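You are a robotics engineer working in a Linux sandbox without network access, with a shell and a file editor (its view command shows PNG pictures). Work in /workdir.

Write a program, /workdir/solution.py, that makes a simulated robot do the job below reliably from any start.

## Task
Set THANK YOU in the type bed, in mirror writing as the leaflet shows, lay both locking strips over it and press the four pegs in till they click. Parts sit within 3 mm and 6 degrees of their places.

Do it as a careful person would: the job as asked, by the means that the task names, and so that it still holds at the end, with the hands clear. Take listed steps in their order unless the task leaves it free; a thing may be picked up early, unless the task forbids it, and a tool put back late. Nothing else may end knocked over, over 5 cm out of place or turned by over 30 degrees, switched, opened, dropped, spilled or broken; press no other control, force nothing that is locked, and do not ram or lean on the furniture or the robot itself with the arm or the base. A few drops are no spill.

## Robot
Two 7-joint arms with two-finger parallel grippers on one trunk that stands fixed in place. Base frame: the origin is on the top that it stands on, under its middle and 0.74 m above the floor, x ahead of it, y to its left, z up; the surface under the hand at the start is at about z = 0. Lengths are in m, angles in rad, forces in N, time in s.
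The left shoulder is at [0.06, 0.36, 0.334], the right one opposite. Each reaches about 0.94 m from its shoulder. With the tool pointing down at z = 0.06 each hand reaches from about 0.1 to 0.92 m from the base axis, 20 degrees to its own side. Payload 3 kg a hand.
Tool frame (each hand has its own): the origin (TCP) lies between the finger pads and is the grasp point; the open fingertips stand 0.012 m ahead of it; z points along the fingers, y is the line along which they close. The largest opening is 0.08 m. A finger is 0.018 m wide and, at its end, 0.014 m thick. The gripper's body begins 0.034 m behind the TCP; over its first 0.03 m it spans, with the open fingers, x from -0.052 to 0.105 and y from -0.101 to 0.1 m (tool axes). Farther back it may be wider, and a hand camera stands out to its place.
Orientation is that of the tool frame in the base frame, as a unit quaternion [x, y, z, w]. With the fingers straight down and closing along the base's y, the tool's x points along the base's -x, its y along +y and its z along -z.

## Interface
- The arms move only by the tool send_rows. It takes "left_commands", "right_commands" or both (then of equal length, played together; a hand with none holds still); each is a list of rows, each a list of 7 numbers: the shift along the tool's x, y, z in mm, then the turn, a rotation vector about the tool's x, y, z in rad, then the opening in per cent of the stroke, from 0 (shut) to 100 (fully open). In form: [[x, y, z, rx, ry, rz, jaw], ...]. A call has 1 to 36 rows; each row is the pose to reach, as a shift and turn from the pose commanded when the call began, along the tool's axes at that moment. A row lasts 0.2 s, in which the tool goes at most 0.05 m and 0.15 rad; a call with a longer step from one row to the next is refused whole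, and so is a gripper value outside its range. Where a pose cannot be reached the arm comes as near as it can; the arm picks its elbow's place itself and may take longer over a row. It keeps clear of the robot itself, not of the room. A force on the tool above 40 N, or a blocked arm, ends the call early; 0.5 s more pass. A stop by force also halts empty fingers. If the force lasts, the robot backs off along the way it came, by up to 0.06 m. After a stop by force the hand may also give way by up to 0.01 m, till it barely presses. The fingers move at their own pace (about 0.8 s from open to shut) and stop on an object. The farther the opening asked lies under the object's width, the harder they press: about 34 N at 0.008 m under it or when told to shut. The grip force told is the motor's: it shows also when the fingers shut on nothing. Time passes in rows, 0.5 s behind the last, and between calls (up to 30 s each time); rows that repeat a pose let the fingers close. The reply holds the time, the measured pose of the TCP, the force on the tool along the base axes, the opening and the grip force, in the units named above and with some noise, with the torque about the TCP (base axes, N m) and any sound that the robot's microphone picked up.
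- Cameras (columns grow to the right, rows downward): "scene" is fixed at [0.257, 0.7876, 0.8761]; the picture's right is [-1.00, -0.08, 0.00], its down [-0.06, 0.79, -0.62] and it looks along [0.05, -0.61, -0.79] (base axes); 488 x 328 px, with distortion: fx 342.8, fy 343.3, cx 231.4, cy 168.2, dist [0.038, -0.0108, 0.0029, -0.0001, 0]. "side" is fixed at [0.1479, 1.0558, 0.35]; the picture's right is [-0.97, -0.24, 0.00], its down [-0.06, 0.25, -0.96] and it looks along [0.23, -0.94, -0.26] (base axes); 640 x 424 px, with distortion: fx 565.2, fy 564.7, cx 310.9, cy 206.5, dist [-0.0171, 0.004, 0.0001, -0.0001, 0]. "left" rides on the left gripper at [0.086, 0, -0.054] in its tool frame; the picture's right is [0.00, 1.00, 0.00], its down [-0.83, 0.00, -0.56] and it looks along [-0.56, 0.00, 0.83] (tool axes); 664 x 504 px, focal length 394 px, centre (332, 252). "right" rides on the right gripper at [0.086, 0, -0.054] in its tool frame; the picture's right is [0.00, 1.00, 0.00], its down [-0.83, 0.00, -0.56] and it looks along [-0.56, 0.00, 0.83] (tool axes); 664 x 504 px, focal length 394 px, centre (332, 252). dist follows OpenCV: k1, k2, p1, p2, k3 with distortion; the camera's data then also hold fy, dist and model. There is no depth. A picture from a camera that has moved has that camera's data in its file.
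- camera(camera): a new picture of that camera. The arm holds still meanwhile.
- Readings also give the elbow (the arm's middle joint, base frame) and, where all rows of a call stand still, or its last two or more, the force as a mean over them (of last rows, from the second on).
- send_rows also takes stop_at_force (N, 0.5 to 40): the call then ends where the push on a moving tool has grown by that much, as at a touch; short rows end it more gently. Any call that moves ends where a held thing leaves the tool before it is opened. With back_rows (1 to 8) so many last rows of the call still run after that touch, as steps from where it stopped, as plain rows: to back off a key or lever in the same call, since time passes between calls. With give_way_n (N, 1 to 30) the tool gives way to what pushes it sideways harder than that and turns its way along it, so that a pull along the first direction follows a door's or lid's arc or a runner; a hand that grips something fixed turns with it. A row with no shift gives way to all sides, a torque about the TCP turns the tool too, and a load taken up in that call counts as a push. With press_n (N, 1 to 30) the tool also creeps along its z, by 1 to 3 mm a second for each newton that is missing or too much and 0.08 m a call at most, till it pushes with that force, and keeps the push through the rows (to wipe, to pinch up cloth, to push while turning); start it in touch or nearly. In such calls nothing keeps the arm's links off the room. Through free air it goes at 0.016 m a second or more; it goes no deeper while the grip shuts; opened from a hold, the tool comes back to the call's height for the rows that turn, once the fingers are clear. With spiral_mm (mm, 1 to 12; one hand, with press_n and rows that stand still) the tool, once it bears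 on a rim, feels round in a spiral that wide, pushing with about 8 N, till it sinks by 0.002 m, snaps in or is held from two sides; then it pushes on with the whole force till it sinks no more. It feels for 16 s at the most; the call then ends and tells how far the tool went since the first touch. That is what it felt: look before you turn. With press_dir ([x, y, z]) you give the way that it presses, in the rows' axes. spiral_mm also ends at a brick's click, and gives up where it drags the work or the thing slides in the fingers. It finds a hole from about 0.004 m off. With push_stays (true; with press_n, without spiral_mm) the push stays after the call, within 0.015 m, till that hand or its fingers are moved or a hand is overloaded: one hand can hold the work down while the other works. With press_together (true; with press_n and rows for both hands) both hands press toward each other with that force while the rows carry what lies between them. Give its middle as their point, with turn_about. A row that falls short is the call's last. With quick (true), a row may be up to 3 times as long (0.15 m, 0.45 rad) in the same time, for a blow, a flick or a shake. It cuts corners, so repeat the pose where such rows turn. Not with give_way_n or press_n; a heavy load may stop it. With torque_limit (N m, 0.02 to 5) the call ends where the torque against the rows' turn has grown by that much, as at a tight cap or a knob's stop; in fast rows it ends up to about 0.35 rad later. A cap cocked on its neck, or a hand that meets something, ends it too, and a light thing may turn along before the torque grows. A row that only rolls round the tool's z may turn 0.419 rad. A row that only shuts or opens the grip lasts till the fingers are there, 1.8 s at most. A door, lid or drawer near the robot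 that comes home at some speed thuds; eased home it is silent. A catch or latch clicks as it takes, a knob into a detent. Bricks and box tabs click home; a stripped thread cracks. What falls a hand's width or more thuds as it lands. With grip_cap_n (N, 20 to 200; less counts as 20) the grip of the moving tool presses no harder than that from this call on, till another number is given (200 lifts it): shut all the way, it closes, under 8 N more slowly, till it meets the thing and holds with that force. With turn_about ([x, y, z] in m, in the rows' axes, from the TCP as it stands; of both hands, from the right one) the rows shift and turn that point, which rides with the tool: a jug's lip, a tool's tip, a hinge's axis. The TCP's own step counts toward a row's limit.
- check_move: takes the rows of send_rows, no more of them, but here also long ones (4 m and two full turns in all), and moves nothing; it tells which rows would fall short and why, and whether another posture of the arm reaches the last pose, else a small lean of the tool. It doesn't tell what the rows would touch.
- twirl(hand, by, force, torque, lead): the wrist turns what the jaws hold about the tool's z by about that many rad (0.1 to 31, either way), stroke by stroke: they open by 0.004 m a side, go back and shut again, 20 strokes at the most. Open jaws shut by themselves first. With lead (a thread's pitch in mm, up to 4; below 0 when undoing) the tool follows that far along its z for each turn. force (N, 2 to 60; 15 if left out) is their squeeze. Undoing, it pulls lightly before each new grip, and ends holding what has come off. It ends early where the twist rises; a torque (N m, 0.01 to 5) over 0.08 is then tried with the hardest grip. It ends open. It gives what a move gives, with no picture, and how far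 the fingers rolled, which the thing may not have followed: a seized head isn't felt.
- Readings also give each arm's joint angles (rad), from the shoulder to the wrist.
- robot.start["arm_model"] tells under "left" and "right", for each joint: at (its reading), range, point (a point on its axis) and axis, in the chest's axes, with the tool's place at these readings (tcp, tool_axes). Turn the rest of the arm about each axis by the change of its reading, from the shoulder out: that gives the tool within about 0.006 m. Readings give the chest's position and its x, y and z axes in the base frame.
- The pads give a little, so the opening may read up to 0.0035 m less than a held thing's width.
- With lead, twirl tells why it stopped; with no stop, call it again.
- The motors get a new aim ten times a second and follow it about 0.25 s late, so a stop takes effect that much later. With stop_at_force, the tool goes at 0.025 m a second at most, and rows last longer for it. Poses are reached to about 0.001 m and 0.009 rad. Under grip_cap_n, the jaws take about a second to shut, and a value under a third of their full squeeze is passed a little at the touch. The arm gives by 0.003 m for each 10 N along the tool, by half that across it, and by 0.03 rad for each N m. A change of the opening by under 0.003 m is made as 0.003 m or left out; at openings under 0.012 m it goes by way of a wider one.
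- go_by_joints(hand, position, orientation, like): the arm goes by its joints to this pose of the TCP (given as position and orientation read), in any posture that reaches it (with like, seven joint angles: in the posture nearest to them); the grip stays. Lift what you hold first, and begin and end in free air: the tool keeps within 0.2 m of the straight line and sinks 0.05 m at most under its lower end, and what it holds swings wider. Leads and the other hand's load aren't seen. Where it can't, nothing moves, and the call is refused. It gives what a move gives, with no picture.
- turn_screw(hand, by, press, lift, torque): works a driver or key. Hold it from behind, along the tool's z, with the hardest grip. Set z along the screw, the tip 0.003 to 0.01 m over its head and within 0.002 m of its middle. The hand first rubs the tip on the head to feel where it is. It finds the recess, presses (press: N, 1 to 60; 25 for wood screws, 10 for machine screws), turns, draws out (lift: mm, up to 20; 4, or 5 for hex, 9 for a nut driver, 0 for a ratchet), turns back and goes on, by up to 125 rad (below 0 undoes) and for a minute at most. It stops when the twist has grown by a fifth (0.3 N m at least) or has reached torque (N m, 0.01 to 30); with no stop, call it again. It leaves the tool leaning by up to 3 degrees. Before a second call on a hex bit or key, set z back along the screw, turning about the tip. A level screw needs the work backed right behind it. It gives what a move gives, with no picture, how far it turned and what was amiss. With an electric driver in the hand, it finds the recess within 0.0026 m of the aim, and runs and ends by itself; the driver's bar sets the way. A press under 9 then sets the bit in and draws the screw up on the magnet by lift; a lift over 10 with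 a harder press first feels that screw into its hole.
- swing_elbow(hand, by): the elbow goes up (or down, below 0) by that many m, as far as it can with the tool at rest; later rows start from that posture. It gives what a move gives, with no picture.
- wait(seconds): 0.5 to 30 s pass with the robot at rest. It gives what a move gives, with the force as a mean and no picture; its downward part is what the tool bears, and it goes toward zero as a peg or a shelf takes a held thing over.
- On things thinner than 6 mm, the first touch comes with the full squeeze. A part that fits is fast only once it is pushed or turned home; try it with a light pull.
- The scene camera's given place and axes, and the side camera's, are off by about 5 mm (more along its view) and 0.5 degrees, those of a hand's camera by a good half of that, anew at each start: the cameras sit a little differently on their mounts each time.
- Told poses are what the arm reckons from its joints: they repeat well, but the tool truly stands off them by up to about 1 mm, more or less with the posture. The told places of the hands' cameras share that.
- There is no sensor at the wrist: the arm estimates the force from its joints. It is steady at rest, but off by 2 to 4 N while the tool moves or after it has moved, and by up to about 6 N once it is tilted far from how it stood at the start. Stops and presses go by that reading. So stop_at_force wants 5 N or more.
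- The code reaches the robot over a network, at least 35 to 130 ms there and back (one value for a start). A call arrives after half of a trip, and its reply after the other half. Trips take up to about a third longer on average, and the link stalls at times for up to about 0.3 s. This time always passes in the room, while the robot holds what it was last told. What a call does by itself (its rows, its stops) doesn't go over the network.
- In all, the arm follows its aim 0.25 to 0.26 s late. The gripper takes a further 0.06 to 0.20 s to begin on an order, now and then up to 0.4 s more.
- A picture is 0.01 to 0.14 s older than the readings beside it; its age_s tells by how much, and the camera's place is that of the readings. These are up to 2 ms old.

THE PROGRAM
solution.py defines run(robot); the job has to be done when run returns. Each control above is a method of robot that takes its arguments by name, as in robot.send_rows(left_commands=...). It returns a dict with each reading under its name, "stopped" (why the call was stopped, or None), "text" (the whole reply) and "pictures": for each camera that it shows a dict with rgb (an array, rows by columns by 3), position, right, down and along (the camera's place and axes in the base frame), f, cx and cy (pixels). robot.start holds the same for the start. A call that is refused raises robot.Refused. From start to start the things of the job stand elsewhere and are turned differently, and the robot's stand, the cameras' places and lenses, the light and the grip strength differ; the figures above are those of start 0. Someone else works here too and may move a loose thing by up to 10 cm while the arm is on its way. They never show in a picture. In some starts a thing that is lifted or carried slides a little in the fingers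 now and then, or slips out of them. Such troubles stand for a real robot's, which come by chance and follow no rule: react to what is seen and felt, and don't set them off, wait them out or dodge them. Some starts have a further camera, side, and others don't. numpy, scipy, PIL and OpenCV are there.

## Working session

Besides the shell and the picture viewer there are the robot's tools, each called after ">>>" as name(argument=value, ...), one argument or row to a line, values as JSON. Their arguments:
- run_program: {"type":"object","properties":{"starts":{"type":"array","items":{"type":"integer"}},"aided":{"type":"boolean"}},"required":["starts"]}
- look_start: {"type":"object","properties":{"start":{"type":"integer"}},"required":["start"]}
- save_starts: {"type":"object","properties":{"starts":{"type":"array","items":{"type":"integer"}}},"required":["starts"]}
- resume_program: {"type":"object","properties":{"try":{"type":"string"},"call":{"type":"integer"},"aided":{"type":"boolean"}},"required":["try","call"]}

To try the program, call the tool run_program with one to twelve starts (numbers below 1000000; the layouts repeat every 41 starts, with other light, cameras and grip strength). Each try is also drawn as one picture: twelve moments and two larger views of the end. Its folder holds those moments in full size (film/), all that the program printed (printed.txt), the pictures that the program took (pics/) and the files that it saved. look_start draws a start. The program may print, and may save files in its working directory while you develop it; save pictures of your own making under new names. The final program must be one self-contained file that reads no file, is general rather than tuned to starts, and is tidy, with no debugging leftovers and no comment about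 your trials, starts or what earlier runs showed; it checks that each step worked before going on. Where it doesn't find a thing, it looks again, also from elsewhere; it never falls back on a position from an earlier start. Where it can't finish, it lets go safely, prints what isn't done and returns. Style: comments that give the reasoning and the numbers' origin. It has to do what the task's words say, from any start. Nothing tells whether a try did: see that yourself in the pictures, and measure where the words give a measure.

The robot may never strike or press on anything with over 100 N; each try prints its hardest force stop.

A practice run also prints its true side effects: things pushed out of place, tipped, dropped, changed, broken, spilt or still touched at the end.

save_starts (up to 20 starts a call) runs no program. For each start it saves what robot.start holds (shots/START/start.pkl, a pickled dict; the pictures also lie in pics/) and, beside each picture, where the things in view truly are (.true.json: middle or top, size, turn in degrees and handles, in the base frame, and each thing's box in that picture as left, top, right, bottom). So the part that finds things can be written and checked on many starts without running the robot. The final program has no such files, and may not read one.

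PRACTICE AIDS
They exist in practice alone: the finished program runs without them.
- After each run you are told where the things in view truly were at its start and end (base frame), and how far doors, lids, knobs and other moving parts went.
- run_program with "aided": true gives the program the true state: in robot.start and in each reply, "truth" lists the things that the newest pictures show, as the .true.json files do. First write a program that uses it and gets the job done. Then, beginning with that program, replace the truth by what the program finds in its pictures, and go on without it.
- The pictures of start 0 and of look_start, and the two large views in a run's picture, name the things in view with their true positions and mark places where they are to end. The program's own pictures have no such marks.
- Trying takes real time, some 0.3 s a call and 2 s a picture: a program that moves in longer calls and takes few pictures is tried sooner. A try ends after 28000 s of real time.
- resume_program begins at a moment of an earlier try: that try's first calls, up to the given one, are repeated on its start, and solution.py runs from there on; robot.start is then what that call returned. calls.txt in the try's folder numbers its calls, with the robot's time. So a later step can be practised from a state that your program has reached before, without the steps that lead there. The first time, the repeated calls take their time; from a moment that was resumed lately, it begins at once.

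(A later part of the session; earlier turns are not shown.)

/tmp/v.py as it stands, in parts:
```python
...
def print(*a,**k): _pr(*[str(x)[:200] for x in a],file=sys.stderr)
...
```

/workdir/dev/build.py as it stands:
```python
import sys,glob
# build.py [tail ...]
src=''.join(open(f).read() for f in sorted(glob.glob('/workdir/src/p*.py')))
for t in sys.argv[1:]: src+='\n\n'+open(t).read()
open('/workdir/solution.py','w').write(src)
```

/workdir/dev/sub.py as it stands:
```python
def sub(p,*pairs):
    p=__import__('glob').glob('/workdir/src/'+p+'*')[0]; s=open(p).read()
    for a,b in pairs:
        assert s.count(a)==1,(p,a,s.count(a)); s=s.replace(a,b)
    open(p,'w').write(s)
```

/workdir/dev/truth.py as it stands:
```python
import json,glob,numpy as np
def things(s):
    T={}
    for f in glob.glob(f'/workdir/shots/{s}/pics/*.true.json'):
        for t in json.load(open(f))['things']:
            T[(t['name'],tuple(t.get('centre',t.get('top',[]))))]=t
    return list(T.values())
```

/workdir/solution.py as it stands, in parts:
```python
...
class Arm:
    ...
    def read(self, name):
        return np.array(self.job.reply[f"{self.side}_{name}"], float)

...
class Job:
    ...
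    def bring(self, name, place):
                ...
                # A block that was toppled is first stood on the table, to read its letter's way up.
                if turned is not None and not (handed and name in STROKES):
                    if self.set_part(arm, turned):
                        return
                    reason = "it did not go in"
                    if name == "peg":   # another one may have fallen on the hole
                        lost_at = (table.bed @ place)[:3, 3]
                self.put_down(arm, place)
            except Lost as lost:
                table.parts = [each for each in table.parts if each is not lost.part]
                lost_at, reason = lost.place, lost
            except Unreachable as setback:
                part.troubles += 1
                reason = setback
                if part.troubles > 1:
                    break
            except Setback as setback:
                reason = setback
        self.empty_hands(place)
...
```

>>> run_program(
  starts=[97,98,99,100,101,102,103,104,105,106,107,108],
)

```text
start 97: the program ran to its end; ended at 1043 s after 695 calls; force stops 0; side effects: none; picture: runs/042_start97/film.png
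truly, at the start (base frame, m): letter t block middle [0.249, 0.284, 0.019], turned 170.0 degrees; letter h block middle [0.333, -0.071, 0.019], turned -136.0 degrees; letter a block middle [0.301, 0.315, 0.019], turned -90.0 degrees; letter n block middle [0.595, -0.217, 0.019], turned 36.0 degrees; letter k block middle [0.506, 0.349, 0.019], turned 133.0 degrees; long locking strip middle [0.427, 0.444, 0.004], turned 81.0 degrees; letter y block middle [0.362, -0.238, 0.019], turned -50.0 degrees; letter o block middle [0.227, 0.403, 0.019], turned 14.0 degrees; letter u block middle [0.135, -0.216, 0.019], turned -31.0 degrees; short locking strip middle [0.45, 0.212, 0.004], turned -9.0 degrees; locking peg middle [0.519, 0.008, 0.009], turned 77.0 degrees; locking peg middle [0.336, 0.236, 0.009], turned 2.0 degrees; locking peg middle [0.155, 0.092, 0.009], turned -71.0 degrees; locking peg middle [0.495, -0.089, 0.009], turned -96.0 degrees; leaflet middle [0.654, 0.119, 0.133], turned -87.0 degrees; letter e block middle [0.285, 0.41, 0.019], turned -75.0 degrees
truly, at the end (base frame, m): letter t block middle [0.339, 0.04, 0.031], turned -90.0 degrees; letter h block middle [0.339, 0.07, 0.031], turned -90.0 degrees; letter a block middle [0.339, 0.1, 0.031], turned -90.0 degrees; letter n block middle [0.339, 0.13, 0.031], turned 90.0 degrees; letter k block middle [0.339, 0.16, 0.031], turned -90.0 degrees; long locking strip middle [0.339, 0.1, 0.03], turned -90.0 degrees; letter y block middle [0.281, 0.07, 0.031], turned -90.0 degrees; letter o block middle [0.281, 0.1, 0.031], turned 90.0 degrees; letter u block middle [0.281, 0.13, 0.031], turned -90.0 degrees; short locking strip middle [0.281, 0.1, 0.03], turned 90.0 degrees; locking peg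 middle [0.281, 0.04, 0.034], turned 105.0 degrees; locking peg middle [0.339, 0.19, 0.034], turned 14.0 degrees; locking peg middle [0.281, 0.16, 0.034], turned 105.0 degrees; locking peg middle [0.339, 0.01, 0.034], turned -77.0 degrees; letter e block middle [0.285, 0.41, 0.019], turned -75.0 degrees
Done: THANK YOU is set, both strips lie over it and all four pegs clicked.

start 98: the program ran to its end; ended at 919 s after 625 calls; force stops 0; side effects: none; picture: runs/042_start98/film.png
truly, at the start (base frame, m): letter t block middle [0.458, 0.064, 0.019], turned 98.0 degrees; letter h block middle [0.466, 0.005, 0.019], turned -146.0 degrees; letter a block middle [0.199, 0.339, 0.019], turned 8.0 degrees; letter n block middle [0.27, -0.094, 0.019], turned -89.0 degrees; letter k block middle [0.407, 0.284, 0.019], turned -163.0 degrees; long locking strip middle [0.464, 0.382, 0.004], turned 18.0 degrees; letter y block middle [0.138, -0.137, 0.019], turned -100.0 degrees; letter o block middle [0.515, 0.152, 0.019], turned 53.0 degrees; letter u block middle [0.332, -0.057, 0.019], turned -129.0 degrees; short locking strip middle [0.172, 0.213, 0.004], turned -83.0 degrees; locking peg middle [0.399, 0.23, 0.009], turned -91.0 degrees; locking peg middle [0.106, 0.023, 0.009], turned 30.0 degrees; locking peg middle [0.158, 0.072, 0.009], turned 177.0 degrees; locking peg middle [0.526, -0.026, 0.009], turned -76.0 degrees; leaflet middle [0.664, 0.1, 0.133], turned -90.0 degrees; letter l block middle [0.28, -0.145, 0.019], turned -110.0 degrees
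truly, at the end (base frame, m): letter t block middle [0.339, 0.04, 0.031], turned -90.0 degrees; letter h block middle [0.339, 0.07, 0.031], turned -90.0 degrees; letter a block middle [0.339, 0.1, 0.031], turned -90.0 degrees; letter n block middle [0.339, 0.13, 0.031], turned -90.0 degrees; letter k block middle [0.339, 0.16, 0.031], turned -90.0 degrees; long locking strip middle [0.339, 0.1, 0.03], turned -90.0 degrees; letter y block middle [0.281, 0.07, 0.031], turned -90.0 degrees; letter o block middle [0.281, 0.1, 0.031], turned -90.0 degrees; letter u block middle [0.281, 0.13, 0.031], turned -90.0 degrees; short locking strip middle [0.282, 0.1, 0.03], turned -90.0 degrees; locking peg middle [0.339, 0.19, 0.034], turned 91.0 degrees; locking peg middle [0.281, 0.04, 0.034], turned -131.0 degrees; locking peg middle [0.281, 0.16, 0.034], turned 75.0 degrees; locking peg middle [0.339, 0.01, 0.034], turned -104.0 degrees; letter e block middle [0.285, 0.41, 0.019], turned -75.0 degrees
Done: THANK YOU is set, both strips lie over it and all four pegs clicked.

start 99: the program ran to its end; ended at 939 s after 623 calls; force stops 0; side effects: none; picture: runs/042_start99/film.png
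truly, at the start (base frame, m): letter t block middle [0.501, 0.381, 0.019], turned -96.0 degrees; letter h block middle [0.506, -0.079, 0.019], turned 52.0 degrees; letter a block middle [0.313, 0.365, 0.019], turned 97.0 degrees; letter n block middle [0.217, 0.104, 0.019], turned -1.0 degrees; letter k block middle [0.118, 0.133, 0.019], turned -89.0 degrees; long locking strip middle [0.403, 0.423, 0.004], turned 114.0 degrees; letter y block middle [0.616, -0.157, 0.019], turned 24.0 degrees; letter o block middle [0.199, 0.235, 0.019], turned -28.0 degrees; letter u block middle [0.522, -0.132, 0.019], turned 31.0 degrees; short locking strip middle [0.459, 0.177, 0.004], turned -135.0 degrees; locking peg middle [0.43, 0.003, 0.009], turned -128.0 degrees; locking peg middle [0.333, -0.211, 0.009], turned -167.0 degrees; locking peg middle [0.148, -0.193, 0.009], turned 121.0 degrees; locking peg middle [0.396, -0.282, 0.009], turned 25.0 degrees; leaflet middle [0.664, 0.1, 0.133], turned -90.0 degrees; letter e block middle [0.285, 0.41, 0.019], turned -75.0 degrees
truly, at the end (base frame, m): letter t block middle [0.339, 0.04, 0.031], turned -90.0 degrees; letter h block middle [0.339, 0.07, 0.031], turned 90.0 degrees; letter a block middle [0.339, 0.1, 0.031], turned -90.0 degrees; letter n block middle [0.339, 0.13, 0.031], turned 90.0 degrees; letter k block middle [0.339, 0.16, 0.031], turned -90.0 degrees; long locking strip middle [0.339, 0.1, 0.03], turned 90.0 degrees; letter y block middle [0.281, 0.07, 0.031], turned -90.0 degrees; letter o block middle [0.281, 0.1, 0.031], turned -90.0 degrees; letter u block middle [0.281, 0.13, 0.031], turned -90.0 degrees; short locking strip middle [0.281, 0.1, 0.03], turned -90.0 degrees; locking peg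 middle [0.339, 0.19, 0.034], turned -104.0 degrees; locking peg middle [0.339, 0.01, 0.034], turned 76.0 degrees; locking peg middle [0.281, 0.04, 0.034], turned 174.0 degrees; locking peg middle [0.281, 0.16, 0.034], turned 106.0 degrees; letter e block middle [0.285, 0.41, 0.019], turned -75.0 degrees
Done: THANK YOU is set, both strips lie over it and all four pegs clicked.

start 100: the program ran to its end; ended at 922 s after 617 calls; force stops 0; side effects: none; picture: runs/042_start100/film.png
truly, at the start (base frame, m): letter t block middle [0.434, 0.236, 0.019], turned -114.0 degrees; letter h block middle [0.257, -0.168, 0.019], turned -157.0 degrees; letter a block middle [0.505, 0.254, 0.019], turned 55.0 degrees; letter n block middle [0.352, -0.073, 0.019], turned 67.0 degrees; letter k block middle [0.208, 0.209, 0.019], turned 89.0 degrees; long locking strip middle [0.418, 0.394, 0.004], turned 111.0 degrees; letter y block middle [0.158, 0.183, 0.019], turned -45.0 degrees; letter o block middle [0.185, 0.373, 0.019], turned 84.0 degrees; letter u block middle [0.316, 0.041, 0.019], turned 120.0 degrees; short locking strip middle [0.483, 0.122, 0.004], turned 124.0 degrees; locking peg middle [0.136, -0.133, 0.009], turned 100.0 degrees; locking peg middle [0.406, 0.012, 0.009], turned 38.0 degrees; locking peg middle [0.479, 0.018, 0.009], turned 160.0 degrees; locking peg middle [0.235, 0.055, 0.009], turned 128.0 degrees; leaflet middle [0.664, 0.2, 0.133], turned -90.0 degrees; letter l block middle [0.28, -0.045, 0.019], turned -110.0 degrees
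truly, at the end (base frame, m): letter t block middle [0.339, 0.14, 0.031], turned -90.0 degrees; letter h block middle [0.339, 0.17, 0.031], turned -90.0 degrees; letter a block middle [0.339, 0.2, 0.031], turned -90.0 degrees; letter n block middle [0.339, 0.23, 0.031], turned 90.0 degrees; letter k block middle [0.339, 0.26, 0.031], turned -90.0 degrees; long locking strip middle [0.339, 0.2, 0.03], turned 90.0 degrees; letter y block middle [0.281, 0.17, 0.031], turned -90.0 degrees; letter o block middle [0.281, 0.2, 0.031], turned 90.0 degrees; letter u block middle [0.281, 0.23, 0.031], turned -90.0 degrees; short locking strip middle [0.28, 0.2, 0.03], turned 90.0 degrees; locking peg middle [0.281, 0.14, 0.034], turned 105.0 degrees; locking peg middle [0.339, 0.11, 0.034], turned -76.0 degrees; locking peg middle [0.281, 0.26, 0.034], turned 51.0 degrees; locking peg middle [0.339, 0.29, 0.034], turned 106.0 degrees; letter e block middle [0.285, 0.51, 0.019], turned -75.0 degrees
Done: THANK YOU is set, both strips lie over it and all four pegs clicked.

start 101: the program ran to its end; ended at 1034 s after 698 calls; force stops 0; side effects: none; picture: runs/042_start101/film.png
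truly, at the start (base frame, m): letter t block middle [0.654, 0.292, 0.019], turned -31.0 degrees; letter h block middle [0.074, -0.123, 0.019], turned -161.0 degrees; letter a block middle [0.603, 0.273, 0.019], turned 139.0 degrees; letter n block middle [0.16, 0.167, 0.019], turned 75.0 degrees; letter k block middle [0.378, 0.302, 0.019], turned -178.0 degrees; long locking strip middle [0.245, 0.343, 0.004], turned 46.0 degrees; letter y block middle [0.174, 0.031, 0.019], turned 144.0 degrees; letter o block middle [0.274, -0.006, 0.019], turned -107.0 degrees; letter u block middle [-0.017, 0.111, 0.019], turned 36.0 degrees; short locking strip middle [0.496, 0.244, 0.004], turned 115.0 degrees; locking peg middle [0.237, 0.19, 0.009], turned 126.0 degrees; locking peg middle [0.333, 0.061, 0.009], turned 91.0 degrees; locking peg middle [0.113, 0.03, 0.009], turned -44.0 degrees; locking peg middle [0.423, 0.03, 0.009], turned 3.0 degrees; leaflet middle [0.469, -0.135, 0.133], turned -131.0 degrees; letter e block middle [0.491, 0.371, 0.019], turned -120.0 degrees
truly, at the end (base frame, m): letter t block middle [0.267, 0.072, 0.031], turned -135.0 degrees; letter h block middle [0.289, 0.093, 0.031], turned 45.0 degrees; letter a block middle [0.31, 0.114, 0.031], turned -135.0 degrees; letter n block middle [0.331, 0.135, 0.031], turned 45.0 degrees; letter k block middle [0.352, 0.157, 0.031], turned -135.0 degrees; long locking strip middle [0.31, 0.114, 0.03], turned -135.0 degrees; letter y block middle [0.248, 0.134, 0.031], turned -135.0 degrees; letter o block middle [0.269, 0.155, 0.031], turned -135.0 degrees; letter u block middle [0.29, 0.176, 0.031], turned -135.0 degrees; short locking strip middle [0.269, 0.156, 0.03], turned 45.0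 degrees; locking peg middle [0.374, 0.178, 0.034], turned 2.0 degrees; locking peg middle [0.247, 0.05, 0.034], turned -37.0 degrees; locking peg middle [0.227, 0.113, 0.034], turned 59.0 degrees; locking peg middle [0.312, 0.197, 0.034], turned 29.0 degrees; leaflet middle [0.469, -0.135, 0.133], turned -131.0 degrees
Done: THANK YOU is set, both strips lie over it and all four pegs clicked.

start 102: the program ran to its end; ended at 889 s after 616 calls; force stops 0; side effects: none; picture: runs/042_start102/film.png
truly, at the start (base frame, m): letter t block middle [0.357, 0.459, 0.019], turned 69.0 degrees; letter h block middle [0.588, -0.147, 0.019], turned 120.0 degrees; letter a block middle [0.203, 0.166, 0.019], turned 8.0 degrees; letter n block middle [0.31, -0.229, 0.019], turned -111.0 degrees; letter k block middle [0.345, 0.248, 0.019], turned 134.0 degrees; long locking strip middle [0.465, 0.376, 0.004], turned 74.0 degrees; letter y block middle [0.101, -0.183, 0.019], turned 162.0 degrees; letter o block middle [0.443, 0.229, 0.019], turned -78.0 degrees; letter u block middle [0.191, 0.019, 0.019], turned -88.0 degrees; short locking strip middle [0.481, 0.049, 0.004], turned -89.0 degrees; locking peg middle [0.443, 0.114, 0.012], turned -175.0 degrees; locking peg middle [0.435, 0.171, 0.009], turned 113.0 degrees; locking peg middle [0.429, -0.013, 0.009], turned 19.0 degrees; locking peg middle [0.396, 0.015, 0.009], turned -15.0 degrees; leaflet middle [0.651, 0.115, 0.133], turned -91.0 degrees; letter e block middle [0.285, 0.41, 0.019], turned -75.0 degrees
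truly, at the end (base frame, m): letter t block middle [0.339, 0.04, 0.031], turned -90.0 degrees; letter h block middle [0.339, 0.07, 0.031], turned -90.0 degrees; letter a block middle [0.339, 0.1, 0.031], turned -90.0 degrees; letter n block middle [0.339, 0.13, 0.031], turned -90.0 degrees; letter k block middle [0.339, 0.16, 0.031], turned -90.0 degrees; long locking strip middle [0.34, 0.1, 0.03], turned -90.0 degrees; letter y block middle [0.281, 0.07, 0.031], turned -90.0 degrees; letter o block middle [0.281, 0.1, 0.031], turned -90.0 degrees; letter u block middle [0.281, 0.13, 0.031], turned -90.0 degrees; short locking strip middle [0.281, 0.1, 0.03], turned 90.0 degrees; locking peg middle [0.339, 0.01, 0.034], turned -106.0 degrees; locking peg middle [0.339, 0.19, 0.034], turned 92.0 degrees; locking peg middle [0.281, 0.16, 0.034], turned 91.0 degrees; locking peg middle [0.281, 0.04, 0.034], turned -15.0 degrees
Done: THANK YOU is set, both strips lie over it and all four pegs clicked.

start 103: the program ran to its end; ended at 1151 s after 763 calls; force stops 0; side effects: none; picture: runs/042_start103/film.png
truly, at the start (base frame, m): letter t block middle [0.154, 0.075, 0.019], turned -134.0 degrees; letter h block middle [0.467, 0.027, 0.019], turned 153.0 degrees; letter a block middle [0.214, 0.367, 0.019], turned 122.0 degrees; letter n block middle [0.152, -0.114, 0.019], turned 132.0 degrees; letter k block middle [0.095, 0.117, 0.019], turned -67.0 degrees; long locking strip middle [0.386, 0.171, 0.004], turned -155.0 degrees; letter y block middle [0.288, -0.2, 0.019], turned -85.0 degrees; letter o block middle [0.23, 0.141, 0.019], turned -142.0 degrees; letter u block middle [0.356, -0.381, 0.019], turned 42.0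 degrees; short locking strip middle [0.398, 0.016, 0.004], turned -87.0 degrees; locking peg middle [0.458, -0.047, 0.009], turned 117.0 degrees; locking peg middle [0.393, -0.095, 0.009], turned -102.0 degrees; locking peg middle [0.299, -0.429, 0.009], turned -32.0 degrees; locking peg middle [0.039, -0.107, 0.009], turned 70.0 degrees; leaflet middle [0.603, -0.038, 0.133], turned -90.0 degrees; letter l block middle [0.23, -0.245, 0.019], turned -110.0 degrees
truly, at the end (base frame, m): letter t block middle [0.289, -0.06, 0.031], turned -90.0 degrees; letter h block middle [0.289, -0.03, 0.031], turned 90.0 degrees; letter a block middle [0.289, 0.0, 0.031], turned -90.0 degrees; letter n block middle [0.289, 0.03, 0.031], turned 90.0 degrees; letter k block middle [0.289, 0.06, 0.031], turned -90.0 degrees; long locking strip middle [0.289, 0.0, 0.03], turned 90.0 degrees; letter y block middle [0.231, -0.03, 0.031], turned -90.0 degrees; letter o block middle [0.231, 0.0, 0.031], turned 90.0 degrees; letter u block middle [0.231, 0.03, 0.031], turned -90.0 degrees; short locking strip middle [0.232, 0.0, 0.03], turned -90.0 degrees; locking peg middle [0.289, 0.09, 0.034], turned 76.0 degrees; locking peg middle [0.289, -0.09, 0.034], turned -78.0 degrees; locking peg middle [0.231, -0.06, 0.034], turned -100.0 degrees; locking peg middle [0.231, 0.06, 0.034], turned 75.0 degrees
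Done: THANK YOU is set, both strips lie over it and all four pegs clicked.

start 104: the program ran to its end; ended at 959 s after 637 calls; force stops 0; side effects: none; picture: runs/042_start104/film.png
truly, at the start (base frame, m): letter t block middle [0.504, 0.311, 0.019], turned -93.0 degrees; letter h block middle [0.264, 0.012, 0.019], turned 3.0 degrees; letter a block middle [0.449, 0.208, 0.019], turned -7.0 degrees; letter n block middle [0.205, 0.143, 0.019], turned 106.0 degrees; letter k block middle [0.164, 0.261, 0.019], turned 171.0 degrees; long locking strip middle [0.368, 0.506, 0.004], turned 109.0 degrees; letter y block middle [0.367, -0.187, 0.019], turned 54.0 degrees; letter o block middle [0.18, 0.44, 0.019], turned -111.0 degrees; letter u block middle [0.334, -0.139, 0.019], turned -96.0 degrees; short locking strip middle [0.451, 0.102, 0.004], turned 147.0 degrees; locking peg middle [0.511, -0.032, 0.009], turned 163.0 degrees; locking peg middle [0.09, 0.003, 0.009], turned 156.0 degrees; locking peg middle [0.174, -0.125, 0.009], turned 2.0 degrees; locking peg middle [0.337, -0.065, 0.009], turned 28.0 degrees; leaflet middle [0.652, 0.192, 0.133], turned -92.0 degrees; letter e block middle [0.285, 0.51, 0.019], turned -75.0 degrees
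truly, at the end (base frame, m): letter t block middle [0.339, 0.14, 0.031], turned -90.0 degrees; letter h block middle [0.339, 0.17, 0.031], turned 90.0 degrees; letter a block middle [0.339, 0.2, 0.031], turned -90.0 degrees; letter n block middle [0.339, 0.23, 0.031], turned 90.0 degrees; letter k block middle [0.339, 0.26, 0.031], turned -90.0 degrees; long locking strip middle [0.339, 0.2, 0.03], turned -90.0 degrees; letter y block middle [0.281, 0.17, 0.031], turned -90.0 degrees; letter o block middle [0.281, 0.2, 0.031], turned -90.0 degrees; letter u block middle [0.281, 0.23, 0.031], turned -90.0 degrees; short locking strip middle [0.281, 0.2, 0.03], turned -90.0 degrees; locking peg middle [0.339, 0.11, 0.034], turned 104.0 degrees; locking peg middle [0.281, 0.14, 0.034], turned 74.0 degrees; locking peg middle [0.281, 0.26, 0.034], turned 79.0 degrees; locking peg middle [0.339, 0.29, 0.034], turned 89.0 degrees; letter e block middle [0.285, 0.51, 0.019], turned -75.0 degrees
Done: THANK YOU is set, both strips lie over it and all four pegs clicked.

start 105: the program ran to its end; ended at 877 s after 603 calls; force stops 0; side effects: none; picture: runs/042_start105/film.png
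truly, at the start (base frame, m): letter t block middle [0.147, 0.11, 0.019], turned 149.0 degrees; letter h block middle [0.178, -0.072, 0.019], turned -62.0 degrees; letter a block middle [0.316, 0.322, 0.019], turned 27.0 degrees; letter n block middle [0.139, -0.207, 0.019], turned -180.0 degrees; letter k block middle [0.499, 0.223, 0.019], turned 111.0 degrees; long locking strip middle [0.52, 0.43, 0.004], turned 78.0 degrees; letter y block middle [0.302, -0.088, 0.019], turned 151.0 degrees; letter o block middle [0.149, 0.05, 0.019], turned 0.0 degrees; letter u block middle [0.361, -0.09, 0.019], turned -134.0 degrees; short locking strip middle [0.423, 0.171, 0.004], turned -100.0 degrees; locking peg middle [0.493, 0.101, 0.009], turned 119.0 degrees; locking peg middle [0.466, 0.006, 0.009], turned -44.0 degrees; locking peg middle [0.402, -0.034, 0.009], turned -146.0 degrees; locking peg middle [0.512, -0.22, 0.009], turned -118.0 degrees; leaflet middle [0.665, 0.1, 0.133], turned -90.0 degrees; carton of blank cards middle [0.69, -0.52, 0.035], turned -83.0 degrees
truly, at the end (base frame, m): letter t block middle [0.339, 0.04, 0.031], turned -90.0 degrees; letter h block middle [0.339, 0.07, 0.031], turned -91.0 degrees; letter a block middle [0.339, 0.1, 0.031], turned -90.0 degrees; letter n block middle [0.339, 0.13, 0.031], turned 90.0 degrees; letter k block middle [0.339, 0.16, 0.031], turned -90.0 degrees; long locking strip middle [0.339, 0.1, 0.03], turned -90.0 degrees; letter y block middle [0.281, 0.07, 0.031], turned -90.0 degrees; letter o block middle [0.281, 0.1, 0.031], turned -90.0 degrees; letter u block middle [0.281, 0.13, 0.031], turned -90.0 degrees; short locking strip middle [0.281, 0.1, 0.03], turned -90.0 degrees; locking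 peg middle [0.339, 0.19, 0.034], turned 85.0 degrees; locking peg middle [0.339, 0.01, 0.034], turned -91.0 degrees; locking peg middle [0.281, 0.16, 0.034], turned 76.0 degrees; locking peg middle [0.281, 0.04, 0.034], turned -99.0 degrees; letter e block middle [0.285, 0.41, 0.019], turned -75.0 degrees
Done: THANK YOU is set, both strips lie over it and all four pegs clicked.

start 106: the program ran to its end; ended at 856 s after 578 calls; force stops 0; side effects: none; picture: runs/042_start106/film.png
truly, at the start (base frame, m): letter t block middle [0.445, 0.213, 0.019], turned -3.0 degrees; letter h block middle [0.134, 0.179, 0.019], turned -122.0 degrees; letter a block middle [0.24, -0.074, 0.019], turned 76.0 degrees; letter n block middle [0.299, -0.094, 0.019], turned 7.0 degrees; letter k block middle [0.303, 0.247, 0.019], turned -27.0 degrees; long locking strip middle [0.48, 0.443, 0.004], turned -88.0 degrees; letter y block middle [0.443, -0.122, 0.019], turned 135.0 degrees; letter o block middle [0.367, 0.308, 0.019], turned 152.0 degrees; letter u block middle [0.343, -0.264, 0.019], turned 91.0 degrees; short locking strip middle [0.411, 0.108, 0.004], turned 114.0 degrees; locking peg middle [0.075, -0.015, 0.009], turned 167.0 degrees; locking peg middle [0.384, 0.212, 0.009], turned 179.0 degrees; locking peg middle [0.191, -0.075, 0.009], turned 13.0 degrees; locking peg middle [0.131, -0.095, 0.009], turned 88.0 degrees; leaflet middle [0.614, 0.1, 0.133], turned -90.0 degrees; letter e block middle [0.235, 0.41, 0.019], turned -75.0 degrees
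truly, at the end (base frame, m): letter t block middle [0.289, 0.04, 0.031], turned -90.0 degrees; letter h block middle [0.289, 0.07, 0.031], turned -90.0 degrees; letter a block middle [0.289, 0.1, 0.031], turned -90.0 degrees; letter n block middle [0.289, 0.13, 0.031], turned 90.0 degrees; letter k block middle [0.289, 0.16, 0.031], turned -90.0 degrees; long locking strip middle [0.289, 0.1, 0.03], turned 90.0 degrees; letter y block middle [0.231, 0.07, 0.031], turned -90.0 degrees; letter o block middle [0.231, 0.1, 0.031], turned 90.0 degrees; letter u block middle [0.231, 0.13, 0.031], turned -90.0 degrees; short locking strip middle [0.231, 0.1, 0.03], turned 90.0 degrees; locking peg middle [0.231, 0.04, 0.034], turned 105.0 degrees; locking peg middle [0.289, 0.19, 0.034], turned 105.0 degrees; locking peg middle [0.289, 0.01, 0.034], turned 100.0 degrees; locking peg middle [0.231, 0.16, 0.034], turned 93.0 degrees; letter e block middle [0.235, 0.41, 0.019], turned -75.0 degrees
Done: THANK YOU is set, both strips lie over it and all four pegs clicked.

start 107: the program ran to its end; ended at 963 s after 651 calls; force stops 0; side effects: none; picture: runs/042_start107/film.png
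truly, at the start (base frame, m): letter t block middle [0.124, 0.174, 0.019], turned 19.0 degrees; letter h block middle [0.291, -0.183, 0.019], turned -96.0 degrees; letter a block middle [0.409, 0.053, 0.019], turned -10.0 degrees; letter n block middle [0.444, -0.104, 0.019], turned -171.0 degrees; letter k block middle [0.434, 0.185, 0.019], turned 78.0 degrees; long locking strip middle [0.411, 0.318, 0.004], turned -58.0 degrees; letter y block middle [0.201, -0.132, 0.019], turned 30.0 degrees; letter o block middle [0.373, 0.178, 0.019], turned -174.0 degrees; letter u block middle [0.458, -0.007, 0.019], turned 73.0 degrees; short locking strip middle [0.133, 0.033, 0.004], turned -105.0 degrees; locking peg middle [0.229, -0.218, 0.009], turned -19.0 degrees; locking peg middle [0.493, -0.293, 0.009], turned 13.0 degrees; locking peg middle [0.378, -0.114, 0.009], turned -171.0 degrees; locking peg middle [0.319, -0.126, 0.009], turned -111.0 degrees; letter e block middle [0.285, 0.31, 0.019], turned -75.0 degrees; leaflet middle [0.651, -0.092, 0.133], turned -90.0 degrees
truly, at the end (base frame, m): letter t block middle [0.339, -0.06, 0.031], turned -90.0 degrees; letter h block middle [0.339, -0.03, 0.031], turned -90.0 degrees; letter a block middle [0.339, 0.0, 0.031], turned -90.0 degrees; letter n block middle [0.339, 0.03, 0.031], turned -90.0 degrees; letter k block middle [0.339, 0.06, 0.031], turned -90.0 degrees; long locking strip middle [0.34, 0.0, 0.03], turned -90.0 degrees; letter y block middle [0.281, -0.03, 0.031], turned -90.0 degrees; letter o block middle [0.281, 0.0, 0.031], turned 90.0 degrees; letter u block middle [0.281, 0.03, 0.031], turned -90.0 degrees; short locking strip middle [0.282, 0.0, 0.03], turned 90.0 degrees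; locking peg middle [0.281, 0.06, 0.034], turned 105.0 degrees; locking peg middle [0.281, -0.06, 0.034], turned -76.0 degrees; locking peg middle [0.339, -0.09, 0.034], turned -75.0 degrees; locking peg middle [0.339, 0.09, 0.034], turned -95.0 degrees
Done: THANK YOU is set, both strips lie over it and all four pegs clicked.

start 108: the program ran to its end; ended at 956 s after 628 calls; force stops 0; side effects: none; picture: runs/042_start108/film.png
truly, at the start (base frame, m): letter t block middle [0.372, 0.245, 0.019], turned -76.0 degrees; letter h block middle [0.177, -0.036, 0.019], turned 78.0 degrees; letter a block middle [0.463, 0.137, 0.019], turned -72.0 degrees; letter n block middle [0.206, 0.071, 0.019], turned -161.0 degrees; letter k block middle [0.299, -0.155, 0.019], turned -127.0 degrees; long locking strip middle [0.422, 0.387, 0.004], turned 11.0 degrees; letter y block middle [0.439, -0.427, 0.019], turned 12.0 degrees; letter o block middle [0.179, 0.173, 0.019], turned -157.0 degrees; letter u block middle [0.326, -0.295, 0.019], turned 141.0 degrees; short locking strip middle [0.469, -0.066, 0.004], turned -171.0 degrees; locking peg middle [0.371, -0.451, 0.009], turned -75.0 degrees; locking peg middle [0.228, -0.408, 0.009], turned -130.0 degrees; locking peg middle [0.494, -0.059, 0.01], turned -114.0 degrees; locking peg middle [0.449, 0.003, 0.009], turned -62.0 degrees; leaflet middle [0.665, -0.026, 0.133], turned -90.0 degrees; letter l block middle [0.28, -0.245, 0.019], turned -110.0 degrees
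truly, at the end (base frame, m): letter t block middle [0.339, -0.06, 0.031], turned -90.0 degrees; letter h block middle [0.339, -0.03, 0.031], turned 90.0 degrees; letter a block middle [0.339, 0.0, 0.031], turned -90.0 degrees; letter n block middle [0.339, 0.03, 0.031], turned -90.0 degrees; letter k block middle [0.339, 0.06, 0.031], turned -90.0 degrees; long locking strip middle [0.339, 0.0, 0.03], turned -90.0 degrees; letter y block middle [0.281, -0.03, 0.031], turned -90.0 degrees; letter o block middle [0.281, 0.0, 0.031], turned -90.0 degrees; letter u block middle [0.281, 0.03, 0.031], turned -90.0 degrees; short locking strip middle [0.28, 0.001, 0.03], turned -90.0 degrees; locking peg middle [0.339, -0.09, 0.034], turned -88.0 degrees; locking peg middle [0.281, 0.06, 0.034], turned 135.0 degrees; locking peg middle [0.281, -0.06, 0.034], turned -165.0 degrees; locking peg middle [0.339, 0.09, 0.034], turned -80.0 degrees
Done: THANK YOU is set, both strips lie over it and all four pegs clicked.
```

View /workdir/runs/042_start101/film.png

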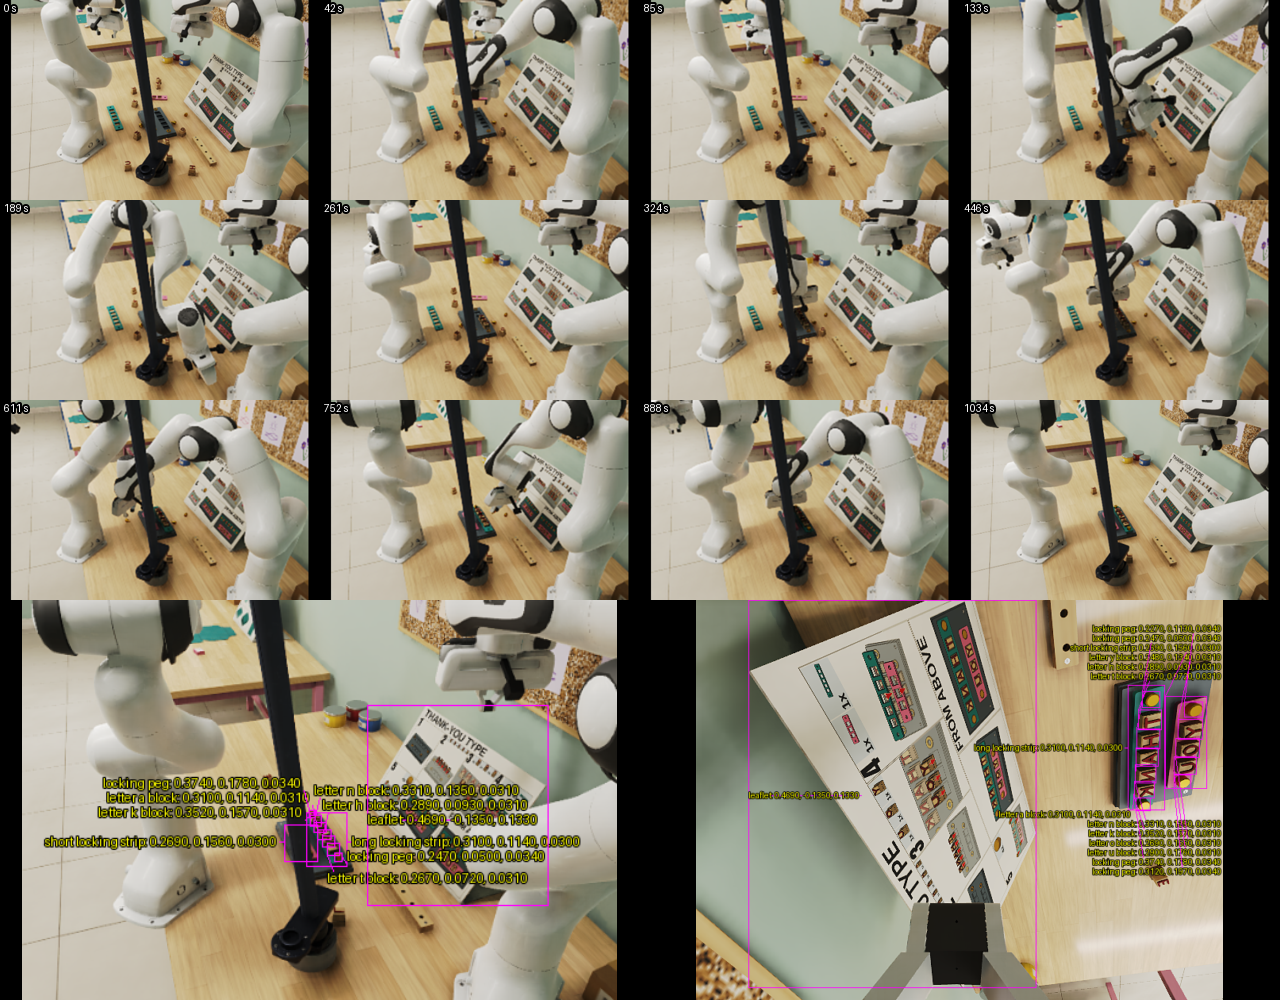

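```bash
cd /workdir && ls runs/042_start97 runs/042_start97/film; ls runs/042_start97/pics | tail -3; sed -n '1,4p;100,103p' runs/042_start97/calls.txt | cut -c1-220; grep -c . runs/042_start97/calls.txt; grep -il "left the tool" runs/042_*/calls.txt
```

```text
runs/042_start97:
calls.txt
film
film.png
pics
printed.txt
solution.py

runs/042_start97/film:
00_0s.png
01_43s.png
02_86s.png
03_131s.png
04_186s.png
05_258s.png
06_359s.png
07_493s.png
08_675s.png
09_792s.png
10_927s.png
11_1043s.png
737_right.png
749_left.json
749_left.png
1 1.4 s go_by_joints
2 4.2 s go_by_joints
3 4.3 s camera
4 6.7 s go_by_joints
100 188.4 s send_rows
101 190.2 s send_rows
102 191.5 s send_rows
103 192.7 s send_rows
693
```

```bash
cd /workdir && cat > /tmp/e6.py <<'EOF'
exec(open('dev/sub.py').read())
sub('p5',('''            except Lost as lost:
                table.parts =''','''            except Lost as lost:
                print(f"Notice: {lost}; looking for it.")
                table.parts ='''))
EOF
python /tmp/e6.py; python dev/build.py; OMP_NUM_THREADS=1 python dev/mock.py 1 0.05 7 | cut -c1-160; sed -i 's/out.getvalue().startswith(.Done.)/"Done:" in out.getvalue()/' dev/mock.py; rm -rf dev/src_v042; cp -r src dev/src_v043; md5sum solution.py
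```

```text
7 FAIL Notice: block T is no longer where it was; looking for it.
Notice: the long strip slipped out of the right hand; looking for it.
Notice: a peg is no longer where it was; looking for it.
Notice: a peg slipped out of the left hand; looking for it.
Done: THANK YOU is set, both strips lie over it and all four pegs clicked.
 z[0.11 0.14 0.18] {(42, 10, 11)} t946 cpu26 J231 P206 Pcali6 Psurv11 R250 Psear22 Pinsp3 | J arm:4@80 J hand:2@416 J other:28 R arm:4@82 J load:14 | MOVE T [bl
bc4bf58c876b39207b996b1e1a16f41c  solution.py
```

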